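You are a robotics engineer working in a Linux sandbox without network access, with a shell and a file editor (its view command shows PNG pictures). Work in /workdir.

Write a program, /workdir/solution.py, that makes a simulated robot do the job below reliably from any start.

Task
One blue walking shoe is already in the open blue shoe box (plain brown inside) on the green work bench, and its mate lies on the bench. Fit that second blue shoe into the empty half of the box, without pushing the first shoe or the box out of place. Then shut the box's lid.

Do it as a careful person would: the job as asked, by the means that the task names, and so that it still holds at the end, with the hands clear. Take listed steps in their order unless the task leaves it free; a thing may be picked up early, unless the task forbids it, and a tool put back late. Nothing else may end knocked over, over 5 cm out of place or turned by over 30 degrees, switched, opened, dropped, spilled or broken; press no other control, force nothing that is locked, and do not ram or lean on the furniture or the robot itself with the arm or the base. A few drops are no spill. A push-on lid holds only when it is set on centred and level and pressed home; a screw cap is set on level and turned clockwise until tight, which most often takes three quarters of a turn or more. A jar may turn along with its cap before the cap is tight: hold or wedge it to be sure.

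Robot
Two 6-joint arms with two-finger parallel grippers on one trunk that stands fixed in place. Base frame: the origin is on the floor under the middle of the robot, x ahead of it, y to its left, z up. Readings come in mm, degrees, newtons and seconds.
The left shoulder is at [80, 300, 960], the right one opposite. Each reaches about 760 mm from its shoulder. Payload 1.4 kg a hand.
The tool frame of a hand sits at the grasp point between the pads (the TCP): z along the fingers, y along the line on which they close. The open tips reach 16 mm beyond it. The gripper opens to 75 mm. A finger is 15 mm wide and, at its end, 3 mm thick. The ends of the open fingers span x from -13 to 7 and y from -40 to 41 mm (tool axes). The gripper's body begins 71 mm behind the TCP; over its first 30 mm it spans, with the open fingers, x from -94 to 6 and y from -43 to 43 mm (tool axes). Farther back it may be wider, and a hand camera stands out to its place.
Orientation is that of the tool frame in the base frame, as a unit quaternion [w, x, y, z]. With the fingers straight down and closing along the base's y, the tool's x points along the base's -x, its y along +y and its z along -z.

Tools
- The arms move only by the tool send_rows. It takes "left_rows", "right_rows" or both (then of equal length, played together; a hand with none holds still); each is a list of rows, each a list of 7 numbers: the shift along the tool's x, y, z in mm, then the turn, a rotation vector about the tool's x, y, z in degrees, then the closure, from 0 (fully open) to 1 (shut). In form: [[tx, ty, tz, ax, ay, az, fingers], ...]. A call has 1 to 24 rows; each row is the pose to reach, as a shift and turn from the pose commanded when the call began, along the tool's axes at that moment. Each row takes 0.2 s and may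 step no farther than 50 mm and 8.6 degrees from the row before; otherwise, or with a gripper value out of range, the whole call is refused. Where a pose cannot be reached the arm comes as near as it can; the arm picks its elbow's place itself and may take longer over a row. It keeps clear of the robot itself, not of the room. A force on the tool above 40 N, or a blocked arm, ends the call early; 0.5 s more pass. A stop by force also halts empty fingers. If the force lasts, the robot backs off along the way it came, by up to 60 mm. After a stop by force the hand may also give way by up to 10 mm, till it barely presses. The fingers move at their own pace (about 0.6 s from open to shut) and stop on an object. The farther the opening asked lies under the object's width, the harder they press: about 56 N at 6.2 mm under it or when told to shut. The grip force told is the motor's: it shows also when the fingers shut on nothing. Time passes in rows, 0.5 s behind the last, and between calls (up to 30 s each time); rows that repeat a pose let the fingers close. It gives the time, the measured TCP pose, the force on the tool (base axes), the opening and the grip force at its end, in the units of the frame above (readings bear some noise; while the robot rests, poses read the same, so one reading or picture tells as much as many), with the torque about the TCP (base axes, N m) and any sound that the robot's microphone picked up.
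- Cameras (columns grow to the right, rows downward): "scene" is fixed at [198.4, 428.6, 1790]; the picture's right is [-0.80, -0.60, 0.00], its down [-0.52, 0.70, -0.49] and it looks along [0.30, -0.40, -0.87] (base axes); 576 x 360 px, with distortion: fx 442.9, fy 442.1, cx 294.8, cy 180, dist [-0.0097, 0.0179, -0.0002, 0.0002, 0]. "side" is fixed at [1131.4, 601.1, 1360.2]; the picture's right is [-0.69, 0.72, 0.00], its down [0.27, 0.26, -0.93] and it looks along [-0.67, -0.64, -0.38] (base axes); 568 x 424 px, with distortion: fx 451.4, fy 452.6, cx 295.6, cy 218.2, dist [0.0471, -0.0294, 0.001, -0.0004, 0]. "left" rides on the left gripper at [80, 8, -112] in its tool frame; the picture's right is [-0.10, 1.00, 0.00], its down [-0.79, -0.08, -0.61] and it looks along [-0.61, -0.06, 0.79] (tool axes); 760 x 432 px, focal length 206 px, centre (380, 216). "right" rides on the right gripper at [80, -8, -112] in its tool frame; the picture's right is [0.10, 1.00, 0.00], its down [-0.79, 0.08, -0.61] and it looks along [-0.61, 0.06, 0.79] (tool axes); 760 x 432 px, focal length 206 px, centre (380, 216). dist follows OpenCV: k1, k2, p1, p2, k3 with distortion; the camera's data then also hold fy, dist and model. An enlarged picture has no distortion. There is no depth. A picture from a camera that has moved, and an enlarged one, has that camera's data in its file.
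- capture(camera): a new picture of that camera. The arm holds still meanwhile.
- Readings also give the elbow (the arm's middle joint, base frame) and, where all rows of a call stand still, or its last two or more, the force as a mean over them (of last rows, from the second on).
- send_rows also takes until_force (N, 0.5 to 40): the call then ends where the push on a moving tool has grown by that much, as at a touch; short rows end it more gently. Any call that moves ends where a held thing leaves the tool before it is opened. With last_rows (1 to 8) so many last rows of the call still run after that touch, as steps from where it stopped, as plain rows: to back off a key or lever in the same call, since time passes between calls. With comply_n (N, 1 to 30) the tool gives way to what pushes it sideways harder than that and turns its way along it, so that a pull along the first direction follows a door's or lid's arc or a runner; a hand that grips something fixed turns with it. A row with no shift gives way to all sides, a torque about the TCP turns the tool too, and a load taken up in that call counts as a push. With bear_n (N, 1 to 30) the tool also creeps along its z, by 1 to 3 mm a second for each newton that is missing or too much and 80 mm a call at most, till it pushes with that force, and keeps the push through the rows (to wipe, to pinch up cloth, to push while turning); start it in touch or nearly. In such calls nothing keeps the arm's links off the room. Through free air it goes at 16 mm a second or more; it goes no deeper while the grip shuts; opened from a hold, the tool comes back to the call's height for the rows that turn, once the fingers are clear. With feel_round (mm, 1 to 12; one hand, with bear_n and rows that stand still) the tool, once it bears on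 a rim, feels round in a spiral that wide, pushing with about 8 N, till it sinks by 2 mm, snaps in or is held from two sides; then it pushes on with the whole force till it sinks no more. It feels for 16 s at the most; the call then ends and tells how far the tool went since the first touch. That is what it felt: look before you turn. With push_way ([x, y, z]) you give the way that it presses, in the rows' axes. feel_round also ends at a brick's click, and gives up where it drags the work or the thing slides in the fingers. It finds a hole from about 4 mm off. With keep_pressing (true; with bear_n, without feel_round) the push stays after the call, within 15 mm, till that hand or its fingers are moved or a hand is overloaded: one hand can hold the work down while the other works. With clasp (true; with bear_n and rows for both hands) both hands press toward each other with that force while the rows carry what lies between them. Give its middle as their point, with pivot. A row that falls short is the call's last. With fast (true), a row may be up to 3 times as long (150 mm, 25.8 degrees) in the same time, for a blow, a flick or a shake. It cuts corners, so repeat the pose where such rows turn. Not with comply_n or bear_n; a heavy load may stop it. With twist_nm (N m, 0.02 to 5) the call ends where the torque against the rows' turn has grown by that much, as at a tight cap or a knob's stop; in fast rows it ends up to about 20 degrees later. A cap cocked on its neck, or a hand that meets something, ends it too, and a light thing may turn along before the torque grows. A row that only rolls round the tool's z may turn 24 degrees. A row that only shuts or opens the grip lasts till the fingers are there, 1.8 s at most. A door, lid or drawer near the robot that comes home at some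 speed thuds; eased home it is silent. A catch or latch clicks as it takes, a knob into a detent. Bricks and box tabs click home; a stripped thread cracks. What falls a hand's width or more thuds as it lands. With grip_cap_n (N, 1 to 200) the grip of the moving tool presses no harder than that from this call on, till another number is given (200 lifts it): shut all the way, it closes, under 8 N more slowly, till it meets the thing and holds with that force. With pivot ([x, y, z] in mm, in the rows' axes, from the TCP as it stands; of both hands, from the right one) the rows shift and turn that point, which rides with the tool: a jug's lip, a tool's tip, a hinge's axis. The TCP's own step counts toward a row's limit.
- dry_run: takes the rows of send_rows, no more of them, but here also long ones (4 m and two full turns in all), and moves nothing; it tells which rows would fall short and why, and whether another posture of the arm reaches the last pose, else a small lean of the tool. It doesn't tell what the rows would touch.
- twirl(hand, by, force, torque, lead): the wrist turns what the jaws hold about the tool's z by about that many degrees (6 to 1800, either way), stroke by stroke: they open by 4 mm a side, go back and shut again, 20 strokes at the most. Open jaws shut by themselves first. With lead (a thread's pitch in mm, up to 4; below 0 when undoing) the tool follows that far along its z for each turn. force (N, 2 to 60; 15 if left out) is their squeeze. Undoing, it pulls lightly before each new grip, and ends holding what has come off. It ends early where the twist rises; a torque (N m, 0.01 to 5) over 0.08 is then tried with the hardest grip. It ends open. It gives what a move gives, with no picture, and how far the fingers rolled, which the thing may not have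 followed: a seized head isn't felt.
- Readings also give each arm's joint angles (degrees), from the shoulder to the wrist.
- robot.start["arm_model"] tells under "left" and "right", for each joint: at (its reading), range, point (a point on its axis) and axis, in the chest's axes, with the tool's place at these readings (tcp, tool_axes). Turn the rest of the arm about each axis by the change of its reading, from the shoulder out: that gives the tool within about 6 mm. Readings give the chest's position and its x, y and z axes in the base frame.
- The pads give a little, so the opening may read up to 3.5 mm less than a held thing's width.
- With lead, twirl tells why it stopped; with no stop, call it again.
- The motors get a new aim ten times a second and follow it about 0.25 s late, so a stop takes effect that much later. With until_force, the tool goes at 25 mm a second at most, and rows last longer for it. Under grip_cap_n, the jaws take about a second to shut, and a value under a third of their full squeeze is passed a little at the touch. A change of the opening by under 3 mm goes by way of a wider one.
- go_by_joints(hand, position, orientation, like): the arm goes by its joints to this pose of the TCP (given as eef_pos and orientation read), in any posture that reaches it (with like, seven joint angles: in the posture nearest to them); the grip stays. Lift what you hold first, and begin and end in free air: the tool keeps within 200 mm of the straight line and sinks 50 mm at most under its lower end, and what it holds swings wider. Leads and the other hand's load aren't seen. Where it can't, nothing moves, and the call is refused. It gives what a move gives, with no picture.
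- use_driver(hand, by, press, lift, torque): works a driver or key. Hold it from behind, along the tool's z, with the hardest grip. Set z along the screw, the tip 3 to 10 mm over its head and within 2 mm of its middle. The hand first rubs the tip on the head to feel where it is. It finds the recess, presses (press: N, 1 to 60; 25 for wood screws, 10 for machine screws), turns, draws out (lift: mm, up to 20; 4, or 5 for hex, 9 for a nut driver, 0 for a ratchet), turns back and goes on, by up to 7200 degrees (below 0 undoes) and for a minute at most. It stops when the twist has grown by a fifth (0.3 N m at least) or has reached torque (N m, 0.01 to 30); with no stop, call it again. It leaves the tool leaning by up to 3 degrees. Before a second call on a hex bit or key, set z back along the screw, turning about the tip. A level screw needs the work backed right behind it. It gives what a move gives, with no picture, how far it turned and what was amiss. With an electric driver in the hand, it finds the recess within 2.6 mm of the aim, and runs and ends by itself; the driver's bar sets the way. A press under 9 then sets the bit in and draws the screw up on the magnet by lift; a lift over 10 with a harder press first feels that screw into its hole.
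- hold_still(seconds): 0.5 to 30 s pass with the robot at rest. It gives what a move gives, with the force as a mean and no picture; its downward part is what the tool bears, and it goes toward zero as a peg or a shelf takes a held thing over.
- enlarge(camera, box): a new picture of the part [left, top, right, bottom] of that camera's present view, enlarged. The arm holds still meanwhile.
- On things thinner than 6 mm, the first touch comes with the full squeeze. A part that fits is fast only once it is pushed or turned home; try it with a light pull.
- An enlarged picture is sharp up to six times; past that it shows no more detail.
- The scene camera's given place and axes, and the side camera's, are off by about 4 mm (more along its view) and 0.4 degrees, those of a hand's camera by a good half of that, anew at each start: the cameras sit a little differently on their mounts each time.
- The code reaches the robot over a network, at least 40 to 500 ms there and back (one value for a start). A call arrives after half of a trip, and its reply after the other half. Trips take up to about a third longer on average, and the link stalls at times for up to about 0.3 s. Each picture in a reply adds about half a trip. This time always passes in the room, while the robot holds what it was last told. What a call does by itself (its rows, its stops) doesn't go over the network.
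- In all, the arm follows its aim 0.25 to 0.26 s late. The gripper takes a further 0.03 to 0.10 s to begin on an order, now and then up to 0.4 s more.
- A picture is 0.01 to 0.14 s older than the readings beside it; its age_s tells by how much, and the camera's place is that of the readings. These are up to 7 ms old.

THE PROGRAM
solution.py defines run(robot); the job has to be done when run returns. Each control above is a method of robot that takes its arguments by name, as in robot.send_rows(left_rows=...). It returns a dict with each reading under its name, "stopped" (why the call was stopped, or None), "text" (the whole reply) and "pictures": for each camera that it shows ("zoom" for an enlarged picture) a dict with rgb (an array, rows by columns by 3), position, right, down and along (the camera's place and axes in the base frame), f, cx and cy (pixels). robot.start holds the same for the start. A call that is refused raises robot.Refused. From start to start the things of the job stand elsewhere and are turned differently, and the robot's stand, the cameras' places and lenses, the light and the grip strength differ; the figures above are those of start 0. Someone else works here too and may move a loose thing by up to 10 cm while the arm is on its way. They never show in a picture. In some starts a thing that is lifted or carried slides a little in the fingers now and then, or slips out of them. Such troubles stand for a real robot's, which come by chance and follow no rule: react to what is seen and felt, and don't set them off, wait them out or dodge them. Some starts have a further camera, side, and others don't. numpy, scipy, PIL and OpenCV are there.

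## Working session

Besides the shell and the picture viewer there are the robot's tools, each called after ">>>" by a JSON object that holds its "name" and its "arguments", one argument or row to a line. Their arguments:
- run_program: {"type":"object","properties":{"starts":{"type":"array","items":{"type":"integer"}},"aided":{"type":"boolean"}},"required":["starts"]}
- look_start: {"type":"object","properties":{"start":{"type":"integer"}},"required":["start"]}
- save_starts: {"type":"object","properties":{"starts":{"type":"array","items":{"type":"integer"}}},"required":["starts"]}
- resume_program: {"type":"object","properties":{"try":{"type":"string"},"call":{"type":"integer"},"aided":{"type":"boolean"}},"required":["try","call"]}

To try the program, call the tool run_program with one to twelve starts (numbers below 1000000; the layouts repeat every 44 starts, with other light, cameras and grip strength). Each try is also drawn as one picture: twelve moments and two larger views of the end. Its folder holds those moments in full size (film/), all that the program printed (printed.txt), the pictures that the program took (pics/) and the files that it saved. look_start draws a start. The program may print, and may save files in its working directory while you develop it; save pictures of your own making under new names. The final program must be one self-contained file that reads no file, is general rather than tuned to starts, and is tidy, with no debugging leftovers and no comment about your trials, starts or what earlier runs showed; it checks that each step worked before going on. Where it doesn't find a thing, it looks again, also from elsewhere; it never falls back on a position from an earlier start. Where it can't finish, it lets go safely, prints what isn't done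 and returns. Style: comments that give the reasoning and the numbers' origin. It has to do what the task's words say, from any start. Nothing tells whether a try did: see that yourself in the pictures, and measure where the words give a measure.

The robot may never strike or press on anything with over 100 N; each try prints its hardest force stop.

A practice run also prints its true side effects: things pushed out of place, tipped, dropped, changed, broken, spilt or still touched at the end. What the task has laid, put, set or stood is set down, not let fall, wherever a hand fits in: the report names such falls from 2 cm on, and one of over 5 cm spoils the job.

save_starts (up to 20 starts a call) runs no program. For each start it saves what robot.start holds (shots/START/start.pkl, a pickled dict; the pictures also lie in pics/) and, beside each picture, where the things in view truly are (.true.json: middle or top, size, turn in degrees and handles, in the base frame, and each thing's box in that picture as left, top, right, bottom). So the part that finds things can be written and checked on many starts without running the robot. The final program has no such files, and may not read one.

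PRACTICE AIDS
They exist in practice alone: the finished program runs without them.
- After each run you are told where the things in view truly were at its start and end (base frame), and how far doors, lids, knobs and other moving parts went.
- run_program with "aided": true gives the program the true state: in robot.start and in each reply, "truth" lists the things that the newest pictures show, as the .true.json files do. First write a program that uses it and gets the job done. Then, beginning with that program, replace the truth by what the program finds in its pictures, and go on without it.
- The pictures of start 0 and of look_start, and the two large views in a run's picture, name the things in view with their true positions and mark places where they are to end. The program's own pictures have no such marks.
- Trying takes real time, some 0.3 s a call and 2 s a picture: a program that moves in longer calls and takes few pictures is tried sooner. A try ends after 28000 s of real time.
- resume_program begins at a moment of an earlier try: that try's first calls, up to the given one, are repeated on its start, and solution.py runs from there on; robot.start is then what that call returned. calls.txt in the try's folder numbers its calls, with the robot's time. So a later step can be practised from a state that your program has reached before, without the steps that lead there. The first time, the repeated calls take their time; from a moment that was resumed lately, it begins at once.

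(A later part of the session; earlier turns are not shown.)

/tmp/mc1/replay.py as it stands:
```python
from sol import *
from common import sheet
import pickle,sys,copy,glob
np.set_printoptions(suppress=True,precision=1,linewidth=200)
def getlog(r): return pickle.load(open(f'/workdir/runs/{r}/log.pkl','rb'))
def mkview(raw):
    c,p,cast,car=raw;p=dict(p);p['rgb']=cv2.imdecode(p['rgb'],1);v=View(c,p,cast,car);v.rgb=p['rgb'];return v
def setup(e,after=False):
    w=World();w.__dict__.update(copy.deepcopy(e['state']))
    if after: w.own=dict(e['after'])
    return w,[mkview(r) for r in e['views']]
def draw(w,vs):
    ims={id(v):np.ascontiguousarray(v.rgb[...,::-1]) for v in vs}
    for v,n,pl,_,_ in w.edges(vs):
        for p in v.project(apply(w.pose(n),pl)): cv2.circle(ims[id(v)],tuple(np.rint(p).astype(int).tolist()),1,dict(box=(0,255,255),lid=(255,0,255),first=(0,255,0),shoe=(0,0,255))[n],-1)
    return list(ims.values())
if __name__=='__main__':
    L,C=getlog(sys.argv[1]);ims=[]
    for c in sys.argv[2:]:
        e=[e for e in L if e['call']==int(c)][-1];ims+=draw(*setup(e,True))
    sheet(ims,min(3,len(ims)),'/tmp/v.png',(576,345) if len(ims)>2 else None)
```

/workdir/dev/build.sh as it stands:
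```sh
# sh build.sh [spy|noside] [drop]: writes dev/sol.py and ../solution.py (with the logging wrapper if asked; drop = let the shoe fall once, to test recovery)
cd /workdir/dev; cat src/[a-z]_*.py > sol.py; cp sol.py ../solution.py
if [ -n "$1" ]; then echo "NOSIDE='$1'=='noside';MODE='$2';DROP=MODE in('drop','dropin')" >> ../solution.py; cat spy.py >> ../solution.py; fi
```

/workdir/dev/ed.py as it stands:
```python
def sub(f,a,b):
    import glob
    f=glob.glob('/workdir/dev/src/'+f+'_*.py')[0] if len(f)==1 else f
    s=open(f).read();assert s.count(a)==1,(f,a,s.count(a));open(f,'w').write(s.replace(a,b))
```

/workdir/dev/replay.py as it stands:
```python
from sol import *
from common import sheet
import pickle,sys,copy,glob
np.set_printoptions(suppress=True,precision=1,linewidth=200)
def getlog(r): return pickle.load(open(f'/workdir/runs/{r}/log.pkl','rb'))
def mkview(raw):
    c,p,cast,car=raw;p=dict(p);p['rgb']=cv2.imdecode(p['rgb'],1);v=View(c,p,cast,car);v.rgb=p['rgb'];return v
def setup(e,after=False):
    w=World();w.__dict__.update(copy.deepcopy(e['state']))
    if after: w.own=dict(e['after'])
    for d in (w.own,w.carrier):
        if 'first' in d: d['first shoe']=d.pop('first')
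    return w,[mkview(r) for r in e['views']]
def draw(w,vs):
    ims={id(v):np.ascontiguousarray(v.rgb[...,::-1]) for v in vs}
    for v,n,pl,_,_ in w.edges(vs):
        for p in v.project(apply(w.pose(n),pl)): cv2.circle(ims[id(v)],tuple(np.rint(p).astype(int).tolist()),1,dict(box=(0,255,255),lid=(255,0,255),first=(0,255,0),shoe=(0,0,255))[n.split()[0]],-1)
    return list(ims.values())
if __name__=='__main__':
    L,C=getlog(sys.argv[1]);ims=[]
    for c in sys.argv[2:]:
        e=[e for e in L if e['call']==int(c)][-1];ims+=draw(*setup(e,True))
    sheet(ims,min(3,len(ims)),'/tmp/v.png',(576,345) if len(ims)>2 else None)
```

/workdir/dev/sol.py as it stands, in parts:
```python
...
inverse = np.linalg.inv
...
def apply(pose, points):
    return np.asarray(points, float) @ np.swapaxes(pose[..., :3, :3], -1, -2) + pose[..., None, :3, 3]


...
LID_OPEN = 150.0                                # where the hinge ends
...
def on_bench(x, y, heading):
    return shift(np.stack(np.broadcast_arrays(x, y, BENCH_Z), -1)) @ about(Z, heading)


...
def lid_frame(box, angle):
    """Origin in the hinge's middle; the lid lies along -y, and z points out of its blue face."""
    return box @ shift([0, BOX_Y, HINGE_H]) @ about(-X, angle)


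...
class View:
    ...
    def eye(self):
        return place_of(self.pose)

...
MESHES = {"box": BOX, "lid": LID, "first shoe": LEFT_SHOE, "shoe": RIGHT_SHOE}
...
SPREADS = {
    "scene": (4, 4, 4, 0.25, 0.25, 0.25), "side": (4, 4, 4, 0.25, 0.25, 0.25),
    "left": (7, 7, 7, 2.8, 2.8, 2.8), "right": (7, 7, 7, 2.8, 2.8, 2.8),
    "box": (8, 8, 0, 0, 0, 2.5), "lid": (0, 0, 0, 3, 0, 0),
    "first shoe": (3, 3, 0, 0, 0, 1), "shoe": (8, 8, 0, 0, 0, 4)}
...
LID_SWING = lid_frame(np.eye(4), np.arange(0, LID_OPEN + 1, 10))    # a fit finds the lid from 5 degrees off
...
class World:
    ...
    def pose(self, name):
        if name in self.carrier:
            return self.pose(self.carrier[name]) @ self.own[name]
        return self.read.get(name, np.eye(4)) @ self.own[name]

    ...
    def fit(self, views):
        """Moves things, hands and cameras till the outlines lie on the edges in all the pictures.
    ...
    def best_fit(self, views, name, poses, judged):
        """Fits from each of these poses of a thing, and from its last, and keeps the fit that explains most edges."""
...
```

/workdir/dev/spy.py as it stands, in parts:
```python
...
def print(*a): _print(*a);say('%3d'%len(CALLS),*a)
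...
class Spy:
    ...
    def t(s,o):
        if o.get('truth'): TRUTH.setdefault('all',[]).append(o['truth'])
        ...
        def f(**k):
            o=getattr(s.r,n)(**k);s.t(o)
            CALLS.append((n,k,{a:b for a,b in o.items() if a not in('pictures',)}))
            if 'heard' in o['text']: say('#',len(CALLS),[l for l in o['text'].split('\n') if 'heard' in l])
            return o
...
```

```bash
cd /workdir/runs; for s in 927 928 932; do sed -n '/see_lid/,$p' 032_start$s/dbg.txt | cut -c1-150 | head -16; echo; done; cd ../dev;  export OMP_NUM_THREADS=1; python replay.py 032_start927 $(grep -m2 see_lid ../runs/032_start927/dbg.txt | tail -1 | awk '{print $1}')
```

```text
 61 see_lid 144
 66 look box[3.6 6.2 0.2] lid-6 shoe[-0.6  1.4  0.   0.3  0. ] sc.bo=0.62/132 sc.sh=0.80/97 le.bo=0.80/89
 69 see_lid 144 box[0.8 3.4 0.1] lid-6 shoe[-0.7  1.6  0.   0.3  0. ]
 73 slid False [ 5.3 -1.9] lid 144 true 150.0
 76 slid False [ 5.5 -1.5] lid 136 true 147.8
 79 slid False [ 3.9 -1.2] lid 128 true 138.2
 82 slid False [ 3.3 -1.1] lid 121 true 129.9
 85 slid False [ 5.2 -1.1] lid 113 true 121.5
 88 slid False [3.1 0.8] lid 105 true 112.9
 91 slid False [4.1 2.5] lid 98 true 103.5
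 94 slid False [3.7 2.1] lid 90 true 94.1
# 98 ['heard: thud']
103 see_lid -1 box[ 3.  10.1  0.6] lid-1 shoe[-8.1  1.9  0.  -0.2  0. ]
106 look box[4.8 9.5 0.6] lid-1 shoe[-8.1  3.7  0.  -0.2  0. ] sc.bo=0.78/242
108 see_lid -1 box[ 3.9 10.9  0.6] lid-1 shoe[-9.1  2.4  0.  -0.2  0. ]
108 Done: both shoes are in the box, and its lid is shut.

 21 see_lid 151 box[-2.3  0.3  0.7] lid+1 shoe[ 2.2 -3.2  0.  -0.7  0. ]
 25 slid False [ 0.7 -1.2] lid 153 true 150.0
 28 slid False [ 1.6 -0.8] lid 146 true 146.3
 31 slid False [ 1. -1.] lid 138 true 138.0
 34 slid False [ 1.6 -0.6] lid 131 true 130.9
 37 slid False [ 0.9 -1.3] lid 123 true 123.6
 40 slid False [ 0.6 -1.5] lid 115 true 115.3
 43 slid False [ 0.3 -1.9] lid 108 true 108.4
 46 slid False [ 0.2 -2. ] lid 100 true 100.5
 49 slid False [ 0.9 -1.5] lid 100 true 100.5
 52 see_lid 93 box[-4.   2.2  0.8] lid-8 shoe[ 2.4 -2.5  0.  -0.1  0. ]
 57 look box[-5.7  3.   0.5] lid-7 shoe[ 1.9 -2.1  0.  -0.3  0. ] sc.bo=0.57/422 sc.sh=0.79/338
 60 look sc.bo=0.61/169 sc.sh=0.86/50
route 0.4 right [1,180,15,-38,7.0] None 2153
 66 look box[-4.2  4.5  0.6] lid-7 shoe[ 4.8  3.3  0.  -0.3  0. ] sc.sh=0.79/273 ri.sh=0.92/116
 71 look box[-4.2  4.5  0.6] lid-7 shoe[ 6.8  5.   0.  -0.2  0. ] sc.sh=0.77/241 ri.sh=0.91/122

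 78 see_lid 143 box[ 0.8  3.8 -0.2] lid-7 shoe[-1.7 -0.9  0.   0.2  0. ]
 83 look box[ 2.9  0.3 -0.4] lid-6 shoe[-1.1 -0.4  0.   0.2  0. ] sc.bo=0.69/81 sc.sh=0.82/110 le.bo=0.63/126 le.sh=0.34/22
 86 see_lid 151 box[ 2.7  1.1 -0.6] lid+1 shoe[-0.9 -1.1  0.   0.6  0. ]
 92 look box[ 3.   1.2 -0.6] lid+1 shoe[-1.  -1.3  0.   0.7  0. ] sc.bo=0.68/80 sc.sh=0.81/109 le.bo=0.82/122
 95 see_lid 151 box[ 3.2  1.3 -0.6] lid+1 shoe[-1.2 -1.2  0.   0.7  0. ]
100 slid False [-0.5  1.9] lid 151 true 150.0
103 slid False [-0.  2.] lid 143 true 142.6
106 slid False [-0.1  2. ] lid 135 true 134.6
109 slid False [0.6 2.1] lid 128 true 127.1
112 slid False [2.  3.1] lid 120 true 119.2
115 slid False [1.8 3.5] lid 113 true 112.4
118 slid False [1.8 4.2] lid 105 true 105.0
121 slid False [2.2 3.6] lid 98 true 97.8
# 127 ['heard: thud']
131 see_lid -1 box[-0.4  3.6 -0.3] lid-1 shoe[ 0.9 -4.8  0.   0.4  0. ]
134 look box[-0.1  1.7 -0.3] lid-0 shoe[-2.4 -2.1  0.   0.7  0. ] sc.bo=0.92/196
```

View /tmp/v.png

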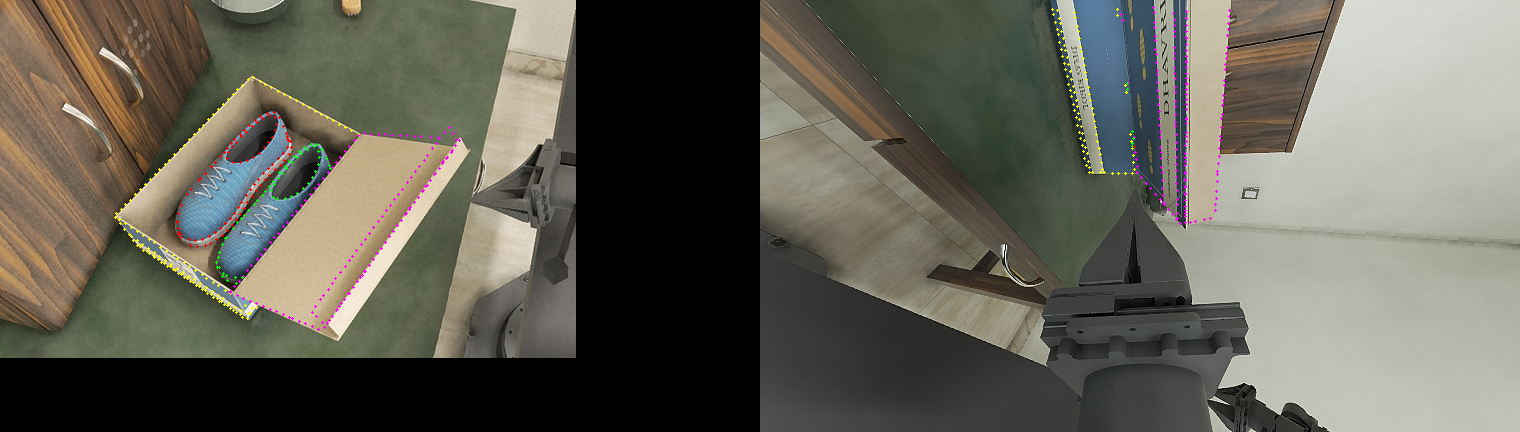

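```bash
cd /workdir/dev; export OMP_NUM_THREADS=1 OPENBLAS_NUM_THREADS=1; cat > x23.py <<'E'
from replay import *
import re
for r in ('032_start927','032_start928','032_start932','032_start931','032_start925','030_start905'):
    L,C=getlog(r)
    for l in open(f'../runs/{r}/dbg.txt'):
        if 'see_lid' not in l: continue
        c=int(l.split()[0]);e=[e for e in L if e['call']==c][-1];true=e['truth'][1]
        if true is not None and abs(float(l.split()[2])-true)<4: continue
        w,vs=setup(e);before=dict(w.own);o=''
        for a in (80,90,100,110,130,140,150):
            w.own=dict(before);w.lid_angle=a;f=w.fit(vs);a1=w.lid_angle;s1=sum((p-0.3).sum() for p in f.values());f=w.fit(vs)
            o+=' %d>%.0f(%.0f)>%.0f(%.0f)'%(a,a1,s1,w.lid_angle,sum((p-0.3).sum() for p in f.values()))
        print(r,c,true,len(vs),o)
E
python x23.py
```

```text
032_start927 61 150.0 1  80>82(-12)>82(-11) 90>91(-7)>96(14) 100>102(40)>102(39) 110>109(29)>109(32) 130>132(113)>138(123) 140>144(176)>144(176) 150>150(162)>150(162)
032_start927 69 150.0 2  80>82(-3)>82(-2) 90>95(21)>96(21) 100>102(47)>102(47) 110>109(28)>109(28) 130>143(197)>143(196) 140>144(310)>144(311) 150>150(295)>150(295)
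032_start928 52 100.5 1  80>81(79)>81(79) 90>92(126)>93(126) 100>100(116)>100(114) 110>109(103)>109(105) 130>133(95)>134(94) 140>141(93)>141(94) 150>150(93)>150(91)
032_start932 78 150.0 1  80>89(-27)>89(-28) 90>89(-26)>89(-28) 100>100(-2)>100(-3) 110>106(23)>106(28) 130>124(106)>123(96) 140>143(162)>143(164) 150>150(134)>150(133)
032_start931 81 150.0 1  80>85(16)>86(17) 90>94(52)>94(53) 100>100(45)>101(43) 110>109(97)>114(146) 130>130(142)>130(140) 140>144(188)>144(187) 150>144(187)>144(187)
032_start925 65 150.0 1  80>80(148)>80(148) 90>100(165)>102(170) 100>102(169)>102(171) 110>111(192)>116(203) 130>143(218)>145(226) 140>145(227)>145(227) 150>146(224)>146(226)
030_start905 88 150.0 1  80>84(128)>92(152) 90>94(148)>100(171) 100>102(168)>103(168) 110>108(178)>108(176) 130>142(182)>145(185) 140>144(184)>145(189) 150>146(187)>145(186)
```

```bash
cd /workdir/dev; export OMP_NUM_THREADS=1 OPENBLAS_NUM_THREADS=1; python - <<'E'
from ed import sub
sub('b','''LID_OPEN = 150.0                                # where the hinge ends
LID_UPRIGHT = 100.0                             # the fold's friction holds the lid from 70 to 110
''','''LID_OPEN = 151.0                                # where the hinge ends
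LID_UPRIGHT = 100.0                             # the fold's friction holds the lid from 70 to 110
LID_LEANING = 122.0                             # well behind that, so it falls right open
''')
sub('b','''# well past that, so its own weight takes it home''','''# well ahead of it, so its own weight takes it home''')
sub('d','''LID_SWING = lid_frame(np.eye(4), np.arange(0, LID_OPEN + 1, 10))    # a fit''','''LID_SWING = lid_frame(np.eye(4), np.linspace(0, LID_OPEN, 16))      # a fit''')
sub('d','''        self.best_fit(views, "lid", LID_SWING, MESHES)
''','''        self.best_fit(views, "lid", LID_SWING, MESHES)
        # The flap's shadow can make a lid that lies right open seem some degrees short of that.
        if self.lid_angle > LID_LEANING:
            self.lid_angle = LID_OPEN
''')
sub('d','''        return SPREADS[name]
''','''        if name == "lid" and np.isclose(self.lid_angle, LID_OPEN):
            return np.zeros(6)
        return SPREADS[name]
''')
sub('g','angle > LID_UPRIGHT + 20','angle > LID_LEANING')
E
sh build.sh noside; cat > x24.py <<'E'
from replay import *
import os
runs=sorted(r for r in os.listdir('../runs') if r[:3] in ('028','029','032','021'))[int(sys.argv[1])::2]
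R=[]
for r in runs:
    L,C=getlog(r);seen=set()
    for e in L:
        box,lid,sh=e['truth']
        if 'shoe' not in e['state']['carrier'] or e['call'] in seen or not box or lid is None or lid<149 or len(sh)<2: continue
        seen.add(e['call']);B=on_bench(*box['centre'][:2],box['yaw']);t=max(sh,key=lambda t:t['centre'][2]);tc=apply(inverse(B),[t['centre']])[0]
        if abs(tc[0])>60 or abs(tc[1])>100: continue
        row=[]
        for a in (None,LID_OPEN):
            w,vs=setup(e)
            if a: w.lid_angle=a
            w.fit(vs);S=inverse(w.pose('box'))@w.pose('shoe');row.append(apply(S,[[0,0,39]])[0]-tc)
        R.append(row)
R=np.array(R);print(len(R),'mean',R.mean(0),'sd',R.std(0),'max',np.abs(R).max(0),sep='\n')
E
(python x24.py 0 > /tmp/a0 2>&1 & python x24.py 1 > /tmp/a1 2>&1; wait); paste /tmp/a0 /tmp/a1
```

```text
53	40
mean	mean
[[ 0.2 -0.2  2.1]	[[-0.4 -0.5  1. ]
 [ 0.2 -0.2  2.1]]	 [-0.5 -0.4  1. ]]
sd	sd
[[1.9 1.9 2.1]	[[1.4 1.5 1.6]
 [1.6 1.5 1.6]]	 [1.4 1.4 1.5]]
max	max
[[8.2 6.5 8.5]	[[3.8 4.7 4.4]
 [5.2 4.4 5.6]]	 [4.1 4.2 4.4]]
```

>>> {"name": "run_program", "arguments": {
  "starts": [937,938,939,940,941,942,943,944,945,946,947,948],
  "aided": true
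}}

```text
start 937: the program ran to its end; ended at 457 s after 241 calls; force stops 0; side effects: none; picture: runs/033_start937/film.png
truly, at the start (base frame, mm): walking shoe middle [479.0, -208.0, 819.0], turned 180.0 degrees; blue shoe box top [506.0, 39.0, 783.0], turned -86.0 degrees; blue shoe box lid middle [718.0, 55.0, 948.0], turned to 150.0 degrees (shut 0.0, open 150.0); right bench drawer middle [506.0, -337.0, 662.0], slid to 0.0 (shut 0.0, open 330.0); middle bench drawer middle [506.0, 170.0, 662.0], slid to 0.0 (shut 0.0, open 330.0); blue shoe box middle [506.0, 39.0, 833.0], turned -86.0 degrees; sole brush middle [650.0, -479.0, 797.0], turned -70.0 degrees; walking shoe middle [559.0, 40.0, 823.0], turned -86.0 degrees; olive duster middle [706.0, 284.0, 793.0], its own corners [[768.0, 346.0, 781.0], [649.0, 325.0, 782.0], [649.0, 255.0, 782.0], [770.0, 249.0, 782.0]], 36% lying open; school shoe middle [721.0, 425.0, 815.0], turned 4.0 degrees; school shoe middle [719.0, 535.0, 815.0], turned 4.0 degrees; tie of the olive duster middle [805.0, 280.0, 782.0]
truly, at the end (base frame, mm): walking shoe middle [460.0, 25.0, 823.0], turned 94.0 degrees; blue shoe box lid middle [500.0, 37.0, 887.0], turned to -0.0 degrees (shut 0.0, open 150.0)
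truly, parts that move: blue shoe box lid turns from 0 (shut) to 150 (open) degrees: 150 at the start, -0 to 150 on the way, -0 at the end; right bench drawer slides from 0 (shut) to 330 (open) mm: 0 at the start, 0 to 0 on the way, 0 at the end; middle bench drawer slides from 0 (shut) to 330 (open) mm: 0 at the start, 0 to 0 on the way, 0 at the end; right small cupboard door turns from 0 (shut) to 112 (open) degrees: 0 at the start, 0 to 0 on the way, 0 at the end; left small cupboard door turns from 0 (shut) to 112 (open) degrees: 0 at the start, 0 to 0 on the way, 0 at the end; surface cleaner bottle trigger turns from 0 (shut) to 20 (open) degrees: -0 at the start, -0 to -0 on the way, -0 at the end
Looking again: the shoe is no longer where it was.
Looking again: the right arm did not get there (stopped in row 1 (right hand): the held thing left the tool; the commanded pose is now the measured one).
Looking again: the right arm did not get there (stopped in row 8 (right hand): the held thing left the tool; the commanded pose is now the measured one).
Looking again: the right arm did not get there (stopped in row 4 (right hand): the held thing left the tool; the commanded pose is now the measured one).
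Done: both shoes are in the box, and its lid is shut.

start 938: the program ran to its end; ended at 164 s after 108 calls; force stops 0; side effects: none; picture: runs/033_start938/film.png
truly, at the start (base frame, mm): walking shoe middle [388.0, -243.0, 819.0], turned 49.0 degrees; blue shoe box lid middle [601.0, 244.0, 948.0], turned to 150.0 degrees (shut 0.0, open 150.0); right bench drawer middle [456.0, -287.0, 662.0], slid to 0.0 (shut 0.0, open 330.0); sole brush middle [600.0, -445.0, 797.0], turned -70.0 degrees; middle bench drawer middle [456.0, 220.0, 662.0], slid to 0.0 (shut 0.0, open 330.0); walking shoe middle [578.0, 86.0, 823.0], turned -9.0 degrees; olive duster middle [656.0, 334.0, 793.0], its own corners [[718.0, 396.0, 781.0], [599.0, 375.0, 782.0], [599.0, 305.0, 782.0], [720.0, 299.0, 782.0]], 36% lying open; blue shoe box middle [567.0, 34.0, 833.0], turned -9.0 degrees; school shoe middle [671.0, 475.0, 815.0], turned 4.0 degrees; steel water bowl middle [780.0, -505.0, 813.0], turned -90.0 degrees
truly, at the end (base frame, mm): walking shoe middle [552.0, -14.0, 823.0], turned -9.0 degrees; blue shoe box lid middle [566.0, 27.0, 887.0], turned to -0.0 degrees (shut 0.0, open 150.0)
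truly, parts that move: blue shoe box lid turns from 0 (shut) to 150 (open) degrees: 150 at the start, -0 to 150 on the way, -0 at the end; right bench drawer slides from 0 (shut) to 330 (open) mm: 0 at the start, 0 to 0 on the way, 0 at the end; middle bench drawer slides from 0 (shut) to 330 (open) mm: 0 at the start, 0 to 0 on the way, 0 at the end; left small cupboard door turns from 0 (shut) to 112 (open) degrees: 0 at the start, 0 to 0 on the way, 0 at the end; right small cupboard door turns from 0 (shut) to 112 (open) degrees: 0 at the start, 0 to 0 on the way, 0 at the end; left bench drawer slides from 0 (shut) to 330 (open) mm: 0 at the start, 0 to 0 on the way, 0 at the end
Done: both shoes are in the box, and its lid is shut.

start 939: the program ran to its end; ended at 423 s after 225 calls; force stops 0; side effects: none; picture: runs/033_start939/film.png
truly, at the start (base frame, mm): walking shoe middle [510.0, -330.0, 819.0], turned -167.0 degrees; blue shoe box top [525.0, -56.0, 783.0], turned -7.0 degrees; blue shoe box lid middle [553.0, 155.0, 948.0], turned to 150.0 degrees (shut 0.0, open 150.0); olive duster middle [656.0, 234.0, 793.0], its own corners [[718.0, 296.0, 781.0], [599.0, 275.0, 782.0], [599.0, 205.0, 782.0], [720.0, 199.0, 782.0]], 36% lying open; middle bench drawer middle [456.0, 120.0, 662.0], slid to 0.0 (shut 0.0, open 330.0); school shoe middle [671.0, 375.0, 815.0], turned 4.0 degrees; right bench drawer middle [456.0, -387.0, 662.0], slid to 0.0 (shut 0.0, open 330.0); sole brush middle [600.0, -475.0, 797.0], turned -70.0 degrees; school shoe middle [669.0, 485.0, 815.0], turned 4.0 degrees; walking shoe middle [535.0, -4.0, 823.0], turned -7.0 degrees; tie of the olive duster middle [755.0, 230.0, 782.0];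 blue shoe box middle [525.0, -56.0, 833.0], turned -7.0 degrees; left bench drawer middle [456.0, 627.0, 662.0], slid to 0.0 (shut 0.0, open 330.0); dark shoe brush middle [830.0, 230.0, 799.0], turned -84.0 degrees
truly, at the end (base frame, mm): walking shoe middle [520.0, -105.0, 823.0], turned 173.0 degrees; blue shoe box lid middle [524.0, -63.0, 887.0], turned to -0.0 degrees (shut 0.0, open 150.0)
truly, parts that move: blue shoe box lid turns from 0 (shut) to 150 (open) degrees: 150 at the start, -0 to 150 on the way, -0 at the end; middle bench drawer slides from 0 (shut) to 330 (open) mm: 0 at the start, 0 to 0 on the way, 0 at the end; right bench drawer slides from 0 (shut) to 330 (open) mm: 0 at the start, 0 to 0 on the way, 0 at the end; left bench drawer slides from 0 (shut) to 330 (open) mm: 0 at the start, 0 to 0 on the way, 0 at the end; right small cupboard door turns from 0 (shut) to 112 (open) degrees: 0 at the start, 0 to 0 on the way, 0 at the end; left small cupboard door turns from 0 (shut) to 112 (open) degrees: 0 at the start, 0 to 0 on the way, 0 at the end
Looking again: the right arm did not get there (stopped in row 2 (right hand): the held thing left the tool; the commanded pose is now the measured one).
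Looking again: the shoe is no longer where it was.
Looking again: the right arm did not get there (stopped in row 11 (right hand): the held thing left the tool; the commanded pose is now the measured one).
Looking again: the right arm did not get there (stopped in row 1 (right hand): the held thing left the tool; the commanded pose is now the measured one).
Looking again: the right arm did not get there (stopped in row 8 (right hand): the held thing left the tool; the commanded pose is now the measured one).
Done: both shoes are in the box, and its lid is shut.

start 940: the program ran to its end; ended at 247 s after 159 calls; force stops 0; side effects: none; picture: runs/033_start940/film.png
truly, at the start (base frame, mm): walking shoe middle [588.0, -267.0, 819.0], turned 87.0 degrees; blue shoe box top [617.0, 56.0, 783.0], turned -19.0 degrees; blue shoe box lid middle [687.0, 257.0, 948.0], turned to 150.0 degrees (shut 0.0, open 150.0); right bench drawer middle [556.0, -337.0, 662.0], slid to 0.0 (shut 0.0, open 330.0); middle bench drawer middle [556.0, 170.0, 662.0], slid to 0.0 (shut 0.0, open 330.0); walking shoe middle [637.0, 105.0, 823.0], turned -19.0 degrees; sole brush middle [700.0, -396.0, 797.0], turned -70.0 degrees; blue shoe box middle [617.0, 56.0, 833.0], turned -19.0 degrees; olive duster middle [756.0, 284.0, 793.0], its own corners [[818.0, 346.0, 781.0], [699.0, 325.0, 782.0], [699.0, 255.0, 782.0], [820.0, 249.0, 782.0]], 36% lying open; school shoe middle [771.0, 425.0, 815.0], turned 4.0 degrees
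truly, at the end (base frame, mm): walking shoe middle [603.0, 8.0, 823.0], turned -20.0 degrees; blue shoe box lid middle [615.0, 50.0, 887.0], turned to -0.0 degrees (shut 0.0, open 150.0)
truly, parts that move: blue shoe box lid turns from 0 (shut) to 150 (open) degrees: 150 at the start, -0 to 150 on the way, -0 at the end; right bench drawer slides from 0 (shut) to 330 (open) mm: 0 at the start, 0 to 0 on the way, 0 at the end; middle bench drawer slides from 0 (shut) to 330 (open) mm: 0 at the start, 0 to 0 on the way, 0 at the end; right small cupboard door turns from 0 (shut) to 112 (open) degrees: 0 at the start, 0 to 0 on the way, 0 at the end; left small cupboard door turns from 0 (shut) to 112 (open) degrees: 0 at the start, 0 to 0 on the way, 0 at the end; left bench drawer slides from 0 (shut) to 330 (open) mm: 0 at the start, 0 to 0 on the way, 0 at the end
Done: both shoes are in the box, and its lid is shut.

start 941: the program crashed; ended at 22 s after 6 calls; force stops 0; side effects: none; picture: runs/033_start941/film.png
truly, at the start (base frame, mm): walking shoe middle [450.0, -194.0, 819.0], turned 177.0 degrees; blue shoe box top [600.0, 62.0, 783.0], turned 175.0 degrees; blue shoe box lid middle [581.0, -150.0, 948.0], turned to 150.0 degrees (shut 0.0, open 150.0); right bench drawer middle [456.0, -337.0, 662.0], slid to 0.0 (shut 0.0, open 330.0); sole brush middle [600.0, -403.0, 797.0], turned -70.0 degrees; middle bench drawer middle [456.0, 170.0, 662.0], slid to 0.0 (shut 0.0, open 330.0); olive duster middle [656.0, 284.0, 793.0], its own corners [[718.0, 346.0, 781.0], [599.0, 325.0, 782.0], [599.0, 255.0, 782.0], [720.0, 249.0, 782.0]], 36% lying open; school shoe middle [671.0, 425.0, 815.0], turned 4.0 degrees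; blue shoe box middle [600.0, 62.0, 833.0], turned 175.0 degrees; walking shoe middle [592.0, 10.0, 823.0], turned 175.0 degrees; tie of the olive duster middle [755.0, 280.0, 782.0]; school shoe middle [669.0, 535.0, 815.0], turned 4.0 degrees; dark shoe brush middle [830.0, 280.0, 799.0], turned -84.0 degrees; right small cupboard door middle [824.0, -269.0, 1002.0], turned to 0.0 degrees (shut 0.0, open 112.0); left bench drawer middle [456.0, 677.0, 662.0], slid to 0.0 (shut 0.0, open 330.0)
truly, at the end (base frame, mm): walking shoe middle [450.0, -194.0, 819.0], turned 177.0 degrees; blue shoe box top [600.0, 62.0, 783.0], turned 175.0 degrees; blue shoe box lid middle [581.0, -150.0, 948.0], turned to 150.0 degrees (shut 0.0, open 150.0)
truly, parts that move: blue shoe box lid turns from 0 (shut) to 150 (open) degrees: 150 at the start, 150 to 150 on the way, 150 at the end; right bench drawer slides from 0 (shut) to 330 (open) mm: 0 at the start, 0 to 0 on the way, 0 at the end; middle bench drawer slides from 0 (shut) to 330 (open) mm: 0 at the start, 0 to 0 on the way, 0 at the end; right small cupboard door turns from 0 (shut) to 112 (open) degrees: 0 at the start, 0 to 0 on the way, 0 at the end; left bench drawer slides from 0 (shut) to 330 (open) mm: 0 at the start, 0 to 0 on the way, 0 at the end
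Traceback (most recent call last):
  File "solution.py", line 1944, in run
    try:_run(Spy(robot))
        ~~~~^^^^^^^^^^^^
  File "solution.py", line 1809, in run
    job.work()
    ~~~~~~~~^^
  File "solution.py", line 1802, in work
    self.persist(step)
    ~~~~~~~~~~~~^^^^^^
  File "solution.py", line 1786, in persist
    if step():
       ~~~~^^
  File "solution.py", line 1688, in box_the_shoe
    self.survey(*(["box", "first shoe", "shoe"] if self.last_touched is None else ["box", "shoe"]))
    ~~~~~~~~~~~^^^^^^^^^^^^^^^^^^^^^^^^^^^^^^^^^^^^^^^^^^^^^^^^^^^^^^^^^^^^^^^^^^^^^^^^^^^^^^^^^^^^
  File "solution.py", line 1494, in survey
    found = self.look(*[[name] for name in names if name in self.world.own])
  File "solution.py", line 1876, in look
    f=_look(s,*a,**k);report(s.world,'look',f);return f
  File "solution.py", line 1414, in look
    views, before = self.views(*groups, hand=hand), dict(self.world.own)
                    ~~~~~~~~~~^^^^^^^^^^^^^^^^^^^^
  File "solution.py", line 1409, in views
    close_ups = [view for group in groups for view in self.eyes.close_ups(*group)]
                                                      ~~~~~~~~~~~~~~~~~~~^^^^^^^^
  File "solution.py", line 1309, in close_ups
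    points = np.concatenate([self.world.extent(name) for name in names])
                             ~~~~~~~~~~~~~~~~~^^^^^^
  File "solution.py", line 531, in extent
    poses = self.pose("box") @ LID_SWING if name == "lid" else self.pose(name)
                                                               ~~~~~~~~~^^^^^^
  File "solution.py", line 521, in pose
    return self.pose(self.carrier[name]) @ self.own[name]
           ~~~~~~~~~^^^^^^^^^^^^^^^^^^^^
  File "solution.py", line 522, in pose
    return self.read.get(name, np.eye(4)) @ self.own[name]
                                            ~~~~~~~~^^^^^^
KeyError: 'box'

start 942: the program ran to its end; ended at 160 s after 110 calls; force stops 0; side effects: none; picture: runs/033_start942/film.png
truly, at the start (base frame, mm): walking shoe middle [445.0, -281.0, 819.0], turned -79.0 degrees; blue shoe box top [489.0, -4.0, 783.0], turned 3.0 degrees; blue shoe box lid middle [477.0, 208.0, 948.0], turned to 150.0 degrees (shut 0.0, open 150.0); sole brush middle [600.0, -456.0, 797.0], turned -70.0 degrees; blue shoe box middle [489.0, -4.0, 833.0], turned 3.0 degrees; school shoe middle [671.0, 375.0, 815.0], turned 4.0 degrees; school shoe middle [669.0, 485.0, 815.0], turned 4.0 degrees; olive duster middle [656.0, 234.0, 793.0], its own corners [[718.0, 296.0, 781.0], [599.0, 275.0, 782.0], [599.0, 205.0, 782.0], [720.0, 199.0, 782.0]], 36% lying open; walking shoe middle [489.0, 49.0, 823.0], turned 3.0 degrees; middle bench drawer middle [456.0, 120.0, 662.0], slid to 0.0 (shut 0.0, open 330.0); flat sandal middle [674.0, 637.0, 807.0], turned -12.0 degrees; right small cupboard door middle [824.0, -319.0, 1002.0], turned to 0.0 degrees (shut 0.0, open 112.0)
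truly, at the end (base frame, mm): walking shoe middle [493.0, -52.0, 823.0], turned 4.0 degrees; blue shoe box lid middle [489.0, -11.0, 887.0], turned to -0.0 degrees (shut 0.0, open 150.0)
truly, parts that move: blue shoe box lid turns from 0 (shut) to 150 (open) degrees: 150 at the start, -0 to 150 on the way, -0 at the end; middle bench drawer slides from 0 (shut) to 330 (open) mm: 0 at the start, 0 to 0 on the way, 0 at the end; right small cupboard door turns from 0 (shut) to 112 (open) degrees: 0 at the start, 0 to 0 on the way, 0 at the end; left small cupboard door turns from 0 (shut) to 112 (open) degrees: 0 at the start, 0 to 0 on the way, 0 at the end
Done: both shoes are in the box, and its lid is shut.

start 943: the program ran to its end; ended at 336 s after 213 calls; force stops 0; side effects: none; picture: runs/033_start943/film.png
truly, at the start (base frame, mm): walking shoe middle [516.0, -425.0, 819.0], turned -71.0 degrees; blue shoe box lid middle [666.0, -351.0, 948.0], turned to 150.0 degrees (shut 0.0, open 150.0); middle bench drawer middle [506.0, 170.0, 662.0], slid to 0.0 (shut 0.0, open 330.0); olive duster middle [706.0, 284.0, 793.0], its own corners [[768.0, 346.0, 781.0], [649.0, 325.0, 782.0], [649.0, 255.0, 782.0], [770.0, 249.0, 782.0]], 36% lying open; school shoe middle [721.0, 425.0, 815.0], turned 4.0 degrees; school shoe middle [719.0, 535.0, 815.0], turned 4.0 degrees; sole brush middle [650.0, -636.0, 797.0], turned -70.0 degrees; tie of the olive duster middle [805.0, 280.0, 782.0]; right bench drawer middle [506.0, -337.0, 662.0], slid to 0.0 (shut 0.0, open 330.0); left bench drawer middle [506.0, 677.0, 662.0], slid to 0.0 (shut 0.0, open 330.0)
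truly, at the end (base frame, mm): walking shoe middle [642.0, -92.0, 823.0], turned 5.0 degrees; blue shoe box lid middle [648.0, -132.0, 887.0], turned to -0.0 degrees (shut 0.0, open 150.0)
truly, parts that move: blue shoe box lid turns from 0 (shut) to 150 (open) degrees: 150 at the start, -0 to 150 on the way, -0 at the end; middle bench drawer slides from 0 (shut) to 330 (open) mm: 0 at the start, 0 to 0 on the way, 0 at the end; right bench drawer slides from 0 (shut) to 330 (open) mm: 0 at the start, 0 to 0 on the way, 0 at the end; left bench drawer slides from 0 (shut) to 330 (open) mm: 0 at the start, 0 to 0 on the way, 0 at the end; right small cupboard door turns from 0 (shut) to 112 (open) degrees: 0 at the start, 0 to 0 on the way, 0 at the end; left small cupboard door turns from 0 (shut) to 112 (open) degrees: 0 at the start, 0 to 0 on the way, 0 at the end
Looking again: the right arm did not get there (stopped in row 9 (right hand): the held thing left the tool; the commanded pose is now the measured one).
Looking again: the shoe is no longer where it was.
Looking again: the right arm did not get there (stopped in row 1 (right hand): the held thing left the tool; the commanded pose is now the measured one).
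Done: both shoes are in the box, and its lid is shut.

start 944: the program ran to its end; ended at 274 s after 167 calls; force stops 0; side effects: none; picture: runs/033_start944/film.png
truly, at the start (base frame, mm): walking shoe middle [471.0, -328.0, 819.0], turned -84.0 degrees; blue shoe box lid middle [542.0, -200.0, 948.0], turned to 150.0 degrees (shut 0.0, open 150.0); right bench drawer middle [506.0, -337.0, 662.0], slid to 0.0 (shut 0.0, open 330.0); middle bench drawer middle [506.0, 170.0, 662.0], slid to 0.0 (shut 0.0, open 330.0); sole brush middle [650.0, -465.0, 797.0], turned -70.0 degrees; blue shoe box middle [509.0, 10.0, 833.0], turned -171.0 degrees; olive duster middle [706.0, 284.0, 793.0], its own corners [[768.0, 346.0, 781.0], [649.0, 325.0, 782.0], [649.0, 255.0, 782.0], [770.0, 249.0, 782.0]], 36% lying open; school shoe middle [721.0, 425.0, 815.0], turned 4.0 degrees; walking shoe middle [514.0, -43.0, 823.0], turned -171.0 degrees; school shoe middle [719.0, 535.0, 815.0], turned 4.0 degrees
truly, at the end (base frame, mm): walking shoe middle [511.0, 61.0, 823.0], turned -170.0 degrees; blue shoe box lid middle [508.0, 17.0, 887.0], turned to -0.0 degrees (shut 0.0, open 150.0)
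truly, parts that move: blue shoe box lid turns from 0 (shut) to 150 (open) degrees: 150 at the start, -0 to 150 on the way, -0 at the end; right bench drawer slides from 0 (shut) to 330 (open) mm: 0 at the start, 0 to 0 on the way, 0 at the end; middle bench drawer slides from 0 (shut) to 330 (open) mm: 0 at the start, 0 to 0 on the way, 0 at the end; right small cupboard door turns from 0 (shut) to 112 (open) degrees: 0 at the start, 0 to 0 on the way, 0 at the end; left small cupboard door turns from 0 (shut) to 112 (open) degrees: 0 at the start, 0 to 0 on the way, 0 at the end
Looking again: the shoe is no longer where it was.
Done: both shoes are in the box, and its lid is shut.

start 945: the program ran to its end; ended at 157 s after 114 calls; force stops 0; side effects: none; picture: runs/033_start945/film.png
truly, at the start (base frame, mm): walking shoe middle [609.0, -256.0, 819.0], turned -11.0 degrees; blue shoe box top [665.0, 135.0, 783.0], turned -7.0 degrees; blue shoe box lid middle [690.0, 346.0, 948.0], turned to 150.0 degrees (shut 0.0, open 150.0); right bench drawer middle [556.0, -287.0, 662.0], slid to 0.0 (shut 0.0, open 330.0); middle bench drawer middle [556.0, 220.0, 662.0], slid to 0.0 (shut 0.0, open 330.0); walking shoe middle [674.0, 187.0, 823.0], turned -7.0 degrees; blue shoe box middle [665.0, 135.0, 833.0], turned -7.0 degrees; sole brush middle [700.0, -405.0, 797.0], turned -70.0 degrees; olive duster middle [756.0, 334.0, 793.0], its own corners [[818.0, 396.0, 781.0], [699.0, 375.0, 782.0], [699.0, 305.0, 782.0], [820.0, 299.0, 782.0]], 36% lying open; school shoe middle [771.0, 475.0, 815.0], turned 4.0 degrees
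truly, at the end (base frame, mm): walking shoe middle [667.0, 90.0, 823.0], turned -6.0 degrees; blue shoe box lid middle [664.0, 128.0, 887.0], turned to -0.0 degrees (shut 0.0, open 150.0)
truly, parts that move: blue shoe box lid turns from 0 (shut) to 150 (open) degrees: 150 at the start, -0 to 150 on the way, -0 at the end; right bench drawer slides from 0 (shut) to 330 (open) mm: 0 at the start, 0 to 0 on the way, 0 at the end; middle bench drawer slides from 0 (shut) to 330 (open) mm: 0 at the start, 0 to 0 on the way, 0 at the end; right small cupboard door turns from 0 (shut) to 112 (open) degrees: 0 at the start, 0 to 0 on the way, 0 at the end; left small cupboard door turns from 0 (shut) to 112 (open) degrees: 0 at the start, 0 to 0 on the way, 0 at the end; left bench drawer slides from 0 (shut) to 330 (open) mm: 0 at the start, 0 to 0 on the way, 0 at the end
Done: both shoes are in the box, and its lid is shut.

start 946: the program ran to its end; ended at 201 s after 114 calls; force stops 0; side effects: none; picture: runs/033_start946/film.png
truly, at the start (base frame, mm): walking shoe middle [461.0, -394.0, 819.0], turned 99.0 degrees; blue shoe box lid middle [452.0, 102.0, 948.0], turned to 150.0 degrees (shut 0.0, open 150.0); middle bench drawer middle [506.0, 220.0, 662.0], slid to 0.0 (shut 0.0, open 330.0); olive duster middle [706.0, 334.0, 793.0], its own corners [[768.0, 396.0, 781.0], [649.0, 375.0, 782.0], [649.0, 305.0, 782.0], [770.0, 299.0, 782.0]], 36% lying open; walking shoe middle [568.0, -7.0, 823.0], turned 46.0 degrees; sole brush middle [650.0, -570.0, 797.0], turned -70.0 degrees; school shoe middle [721.0, 475.0, 815.0], turned 4.0 degrees; blue shoe box middle [604.0, -46.0, 833.0], turned 46.0 degrees; tie of the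 olive duster middle [805.0, 330.0, 782.0]; right bench drawer middle [506.0, -287.0, 662.0], slid to 0.0 (shut 0.0, open 330.0); school shoe middle [719.0, 585.0, 815.0], turned 4.0 degrees
truly, at the end (base frame, mm): walking shoe middle [644.0, -83.0, 823.0], turned -133.0 degrees; blue shoe box lid middle [609.0, -51.0, 887.0], turned to -0.0 degrees (shut 0.0, open 150.0)
truly, parts that move: blue shoe box lid turns from 0 (shut) to 150 (open) degrees: 150 at the start, -0 to 150 on the way, -0 at the end; middle bench drawer slides from 0 (shut) to 330 (open) mm: 0 at the start, 0 to 0 on the way, 0 at the end; right bench drawer slides from 0 (shut) to 330 (open) mm: 0 at the start, 0 to 0 on the way, 0 at the end; right small cupboard door turns from 0 (shut) to 112 (open) degrees: 0 at the start, 0 to 0 on the way, 0 at the end; left small cupboard door turns from 0 (shut) to 112 (open) degrees: 0 at the start, 0 to 0 on the way, 0 at the end; left bench drawer slides from 0 (shut) to 330 (open) mm: 0 at the start, 0 to 0 on the way, 0 at the end
Done: both shoes are in the box, and its lid is shut.

start 947: the program ran to its end; ended at 273 s after 140 calls; force stops 0; side effects: none; picture: runs/033_start947/film.png
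truly, at the start (base frame, mm): walking shoe middle [478.0, -349.0, 819.0], turned 142.0 degrees; blue shoe box top [514.0, 7.0, 783.0], turned -171.0 degrees; blue shoe box lid middle [549.0, -203.0, 948.0], turned to 150.0 degrees (shut 0.0, open 150.0); right bench drawer middle [556.0, -387.0, 662.0], slid to 0.0 (shut 0.0, open 330.0); sole brush middle [615.0, -580.0, 797.0], turned -70.0 degrees; blue shoe box middle [514.0, 7.0, 833.0], turned -171.0 degrees; middle bench drawer middle [556.0, 120.0, 662.0], slid to 0.0 (shut 0.0, open 330.0); walking shoe middle [520.0, -45.0, 823.0], turned -171.0 degrees; olive duster middle [756.0, 234.0, 793.0], its own corners [[818.0, 296.0, 781.0], [699.0, 275.0, 782.0], [699.0, 205.0, 782.0], [820.0, 199.0, 782.0]], 36% lying open; school shoe middle [771.0, 375.0, 815.0], turned 4.0 degrees; left bench drawer middle [556.0, 627.0, 662.0], slid to 0.0 (shut 0.0, open 330.0); school shoe middle [769.0, 485.0, 815.0], turned 4.0 degrees
truly, at the end (base frame, mm): walking shoe middle [503.0, 57.0, 823.0], turned -171.0 degrees; blue shoe box lid middle [513.0, 14.0, 887.0], turned to -0.0 degrees (shut 0.0, open 150.0)
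truly, parts that move: blue shoe box lid turns from 0 (shut) to 150 (open) degrees: 150 at the start, -0 to 150 on the way, -0 at the end; right bench drawer slides from 0 (shut) to 330 (open) mm: 0 at the start, 0 to 0 on the way, 0 at the end; middle bench drawer slides from 0 (shut) to 330 (open) mm: 0 at the start, 0 to 0 on the way, 0 at the end; left bench drawer slides from 0 (shut) to 330 (open) mm: 0 at the start, 0 to 0 on the way, 0 at the end; right small cupboard door turns from 0 (shut) to 112 (open) degrees: 0 at the start, 0 to 0 on the way, 0 at the end; left small cupboard door turns from 0 (shut) to 112 (open) degrees: 0 at the start, 0 to 0 on the way, 0 at the end
Looking again: the right arm did not get there (stopped in row 7 (right hand): the held thing left the tool; the commanded pose is now the measured one).
Done: both shoes are in the box, and its lid is shut.

start 948: the program ran to its end; ended at 171 s after 115 calls; force stops 0; side effects: none; picture: runs/033_start948/film.png
truly, at the start (base frame, mm): walking shoe middle [490.0, -212.0, 819.0], turned 163.0 degrees; blue shoe box lid middle [640.0, 303.0, 948.0], turned to 150.0 degrees (shut 0.0, open 150.0); right bench drawer middle [556.0, -287.0, 662.0], slid to 0.0 (shut 0.0, open 330.0); sole brush middle [700.0, -429.0, 797.0], turned -70.0 degrees; middle bench drawer middle [556.0, 220.0, 662.0], slid to 0.0 (shut 0.0, open 330.0); walking shoe middle [603.0, 147.0, 823.0], turned -14.0 degrees; blue shoe box middle [587.0, 97.0, 833.0], turned -14.0 degrees
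truly, at the end (base frame, mm): walking shoe middle [580.0, 64.0, 823.0], turned 164.0 degrees; blue shoe box lid middle [585.0, 90.0, 887.0], turned to -0.0 degrees (shut 0.0, open 150.0)
truly, parts that move: blue shoe box lid turns from 0 (shut) to 150 (open) degrees: 150 at the start, -0 to 150 on the way, -0 at the end; right bench drawer slides from 0 (shut) to 330 (open) mm: 0 at the start, 0 to 0 on the way, 0 at the end; middle bench drawer slides from 0 (shut) to 330 (open) mm: 0 at the start, 0 to 0 on the way, 0 at the end; right small cupboard door turns from 0 (shut) to 112 (open) degrees: 0 at the start, 0 to 0 on the way, 0 at the end; left small cupboard door turns from 0 (shut) to 112 (open) degrees: 0 at the start, 0 to 0 on the way, 0 at the end; left bench drawer slides from 0 (shut) to 330 (open) mm: 0 at the start, 0 to 0 on the way, 0 at the end
Done: both shoes are in the box, and its lid is shut.
```

```bash
cd /workdir/runs; cat > ../dev/sum.sh <<'E'
cd /workdir/runs; for d in $1_*; do echo -n "$d: "; grep ' slid ' $d/dbg.txt | grep -v Looking | tr -d '[]' | awk '{d=sqrt($4*$4+$5*$5); if(d>m)m=d; e=$7-$9; if(e<0)e=-e; if(e>n)n=e} END{printf "max slide %.1f, lid off plan %.0f; ", m, n}'; grep see_lid $d/dbg.txt | grep -o 'lid[+-][0-9]*' | tr '\n' ' '; tail -1 $d/dbg.txt; done
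E
sh ../dev/sum.sh 033
```

```text
033_start937: max slide 3.5, lid off plan 14; lid+1 lid+1 lid+2 lid+2 cpu 138 calls 241
033_start938: max slide 6.6, lid off plan 2; lid+1 lid+1 lid+0 lid+0 cpu 59 calls 108
033_start939: max slide 1.7, lid off plan 2; lid+1 lid+1 lid+1 lid+1 cpu 140 calls 225
033_start940: max slide 3.6, lid off plan 2; lid+1 lid+1 lid+0 lid+0 cpu 68 calls 159
033_start941: max slide 0.0, lid off plan 0; cpu 14 calls 6
033_start942: max slide 1.7, lid off plan 2; lid+1 lid+1 lid+1 lid+1 cpu 56 calls 110
033_start943: max slide 3.0, lid off plan 2; lid+1 lid+2 lid+2 lid+2 lid-1 lid-1 cpu 120 calls 213
033_start944: max slide 4.3, lid off plan 2; lid+1 lid+1 lid+1 lid+1 lid-1 lid-1 cpu 99 calls 167
033_start945: max slide 3.1, lid off plan 1; lid+1 lid+1 lid+1 cpu 46 calls 114
033_start946: max slide 6.2, lid off plan 2; lid+1 lid+1 lid-1 cpu 58 calls 114
033_start947: max slide 2.5, lid off plan 2; lid+1 lid+1 lid-2 lid-1 cpu 82 calls 140
033_start948: max slide 1.9, lid off plan 2; lid+1 lid-1 lid-1 cpu 54 calls 115
```

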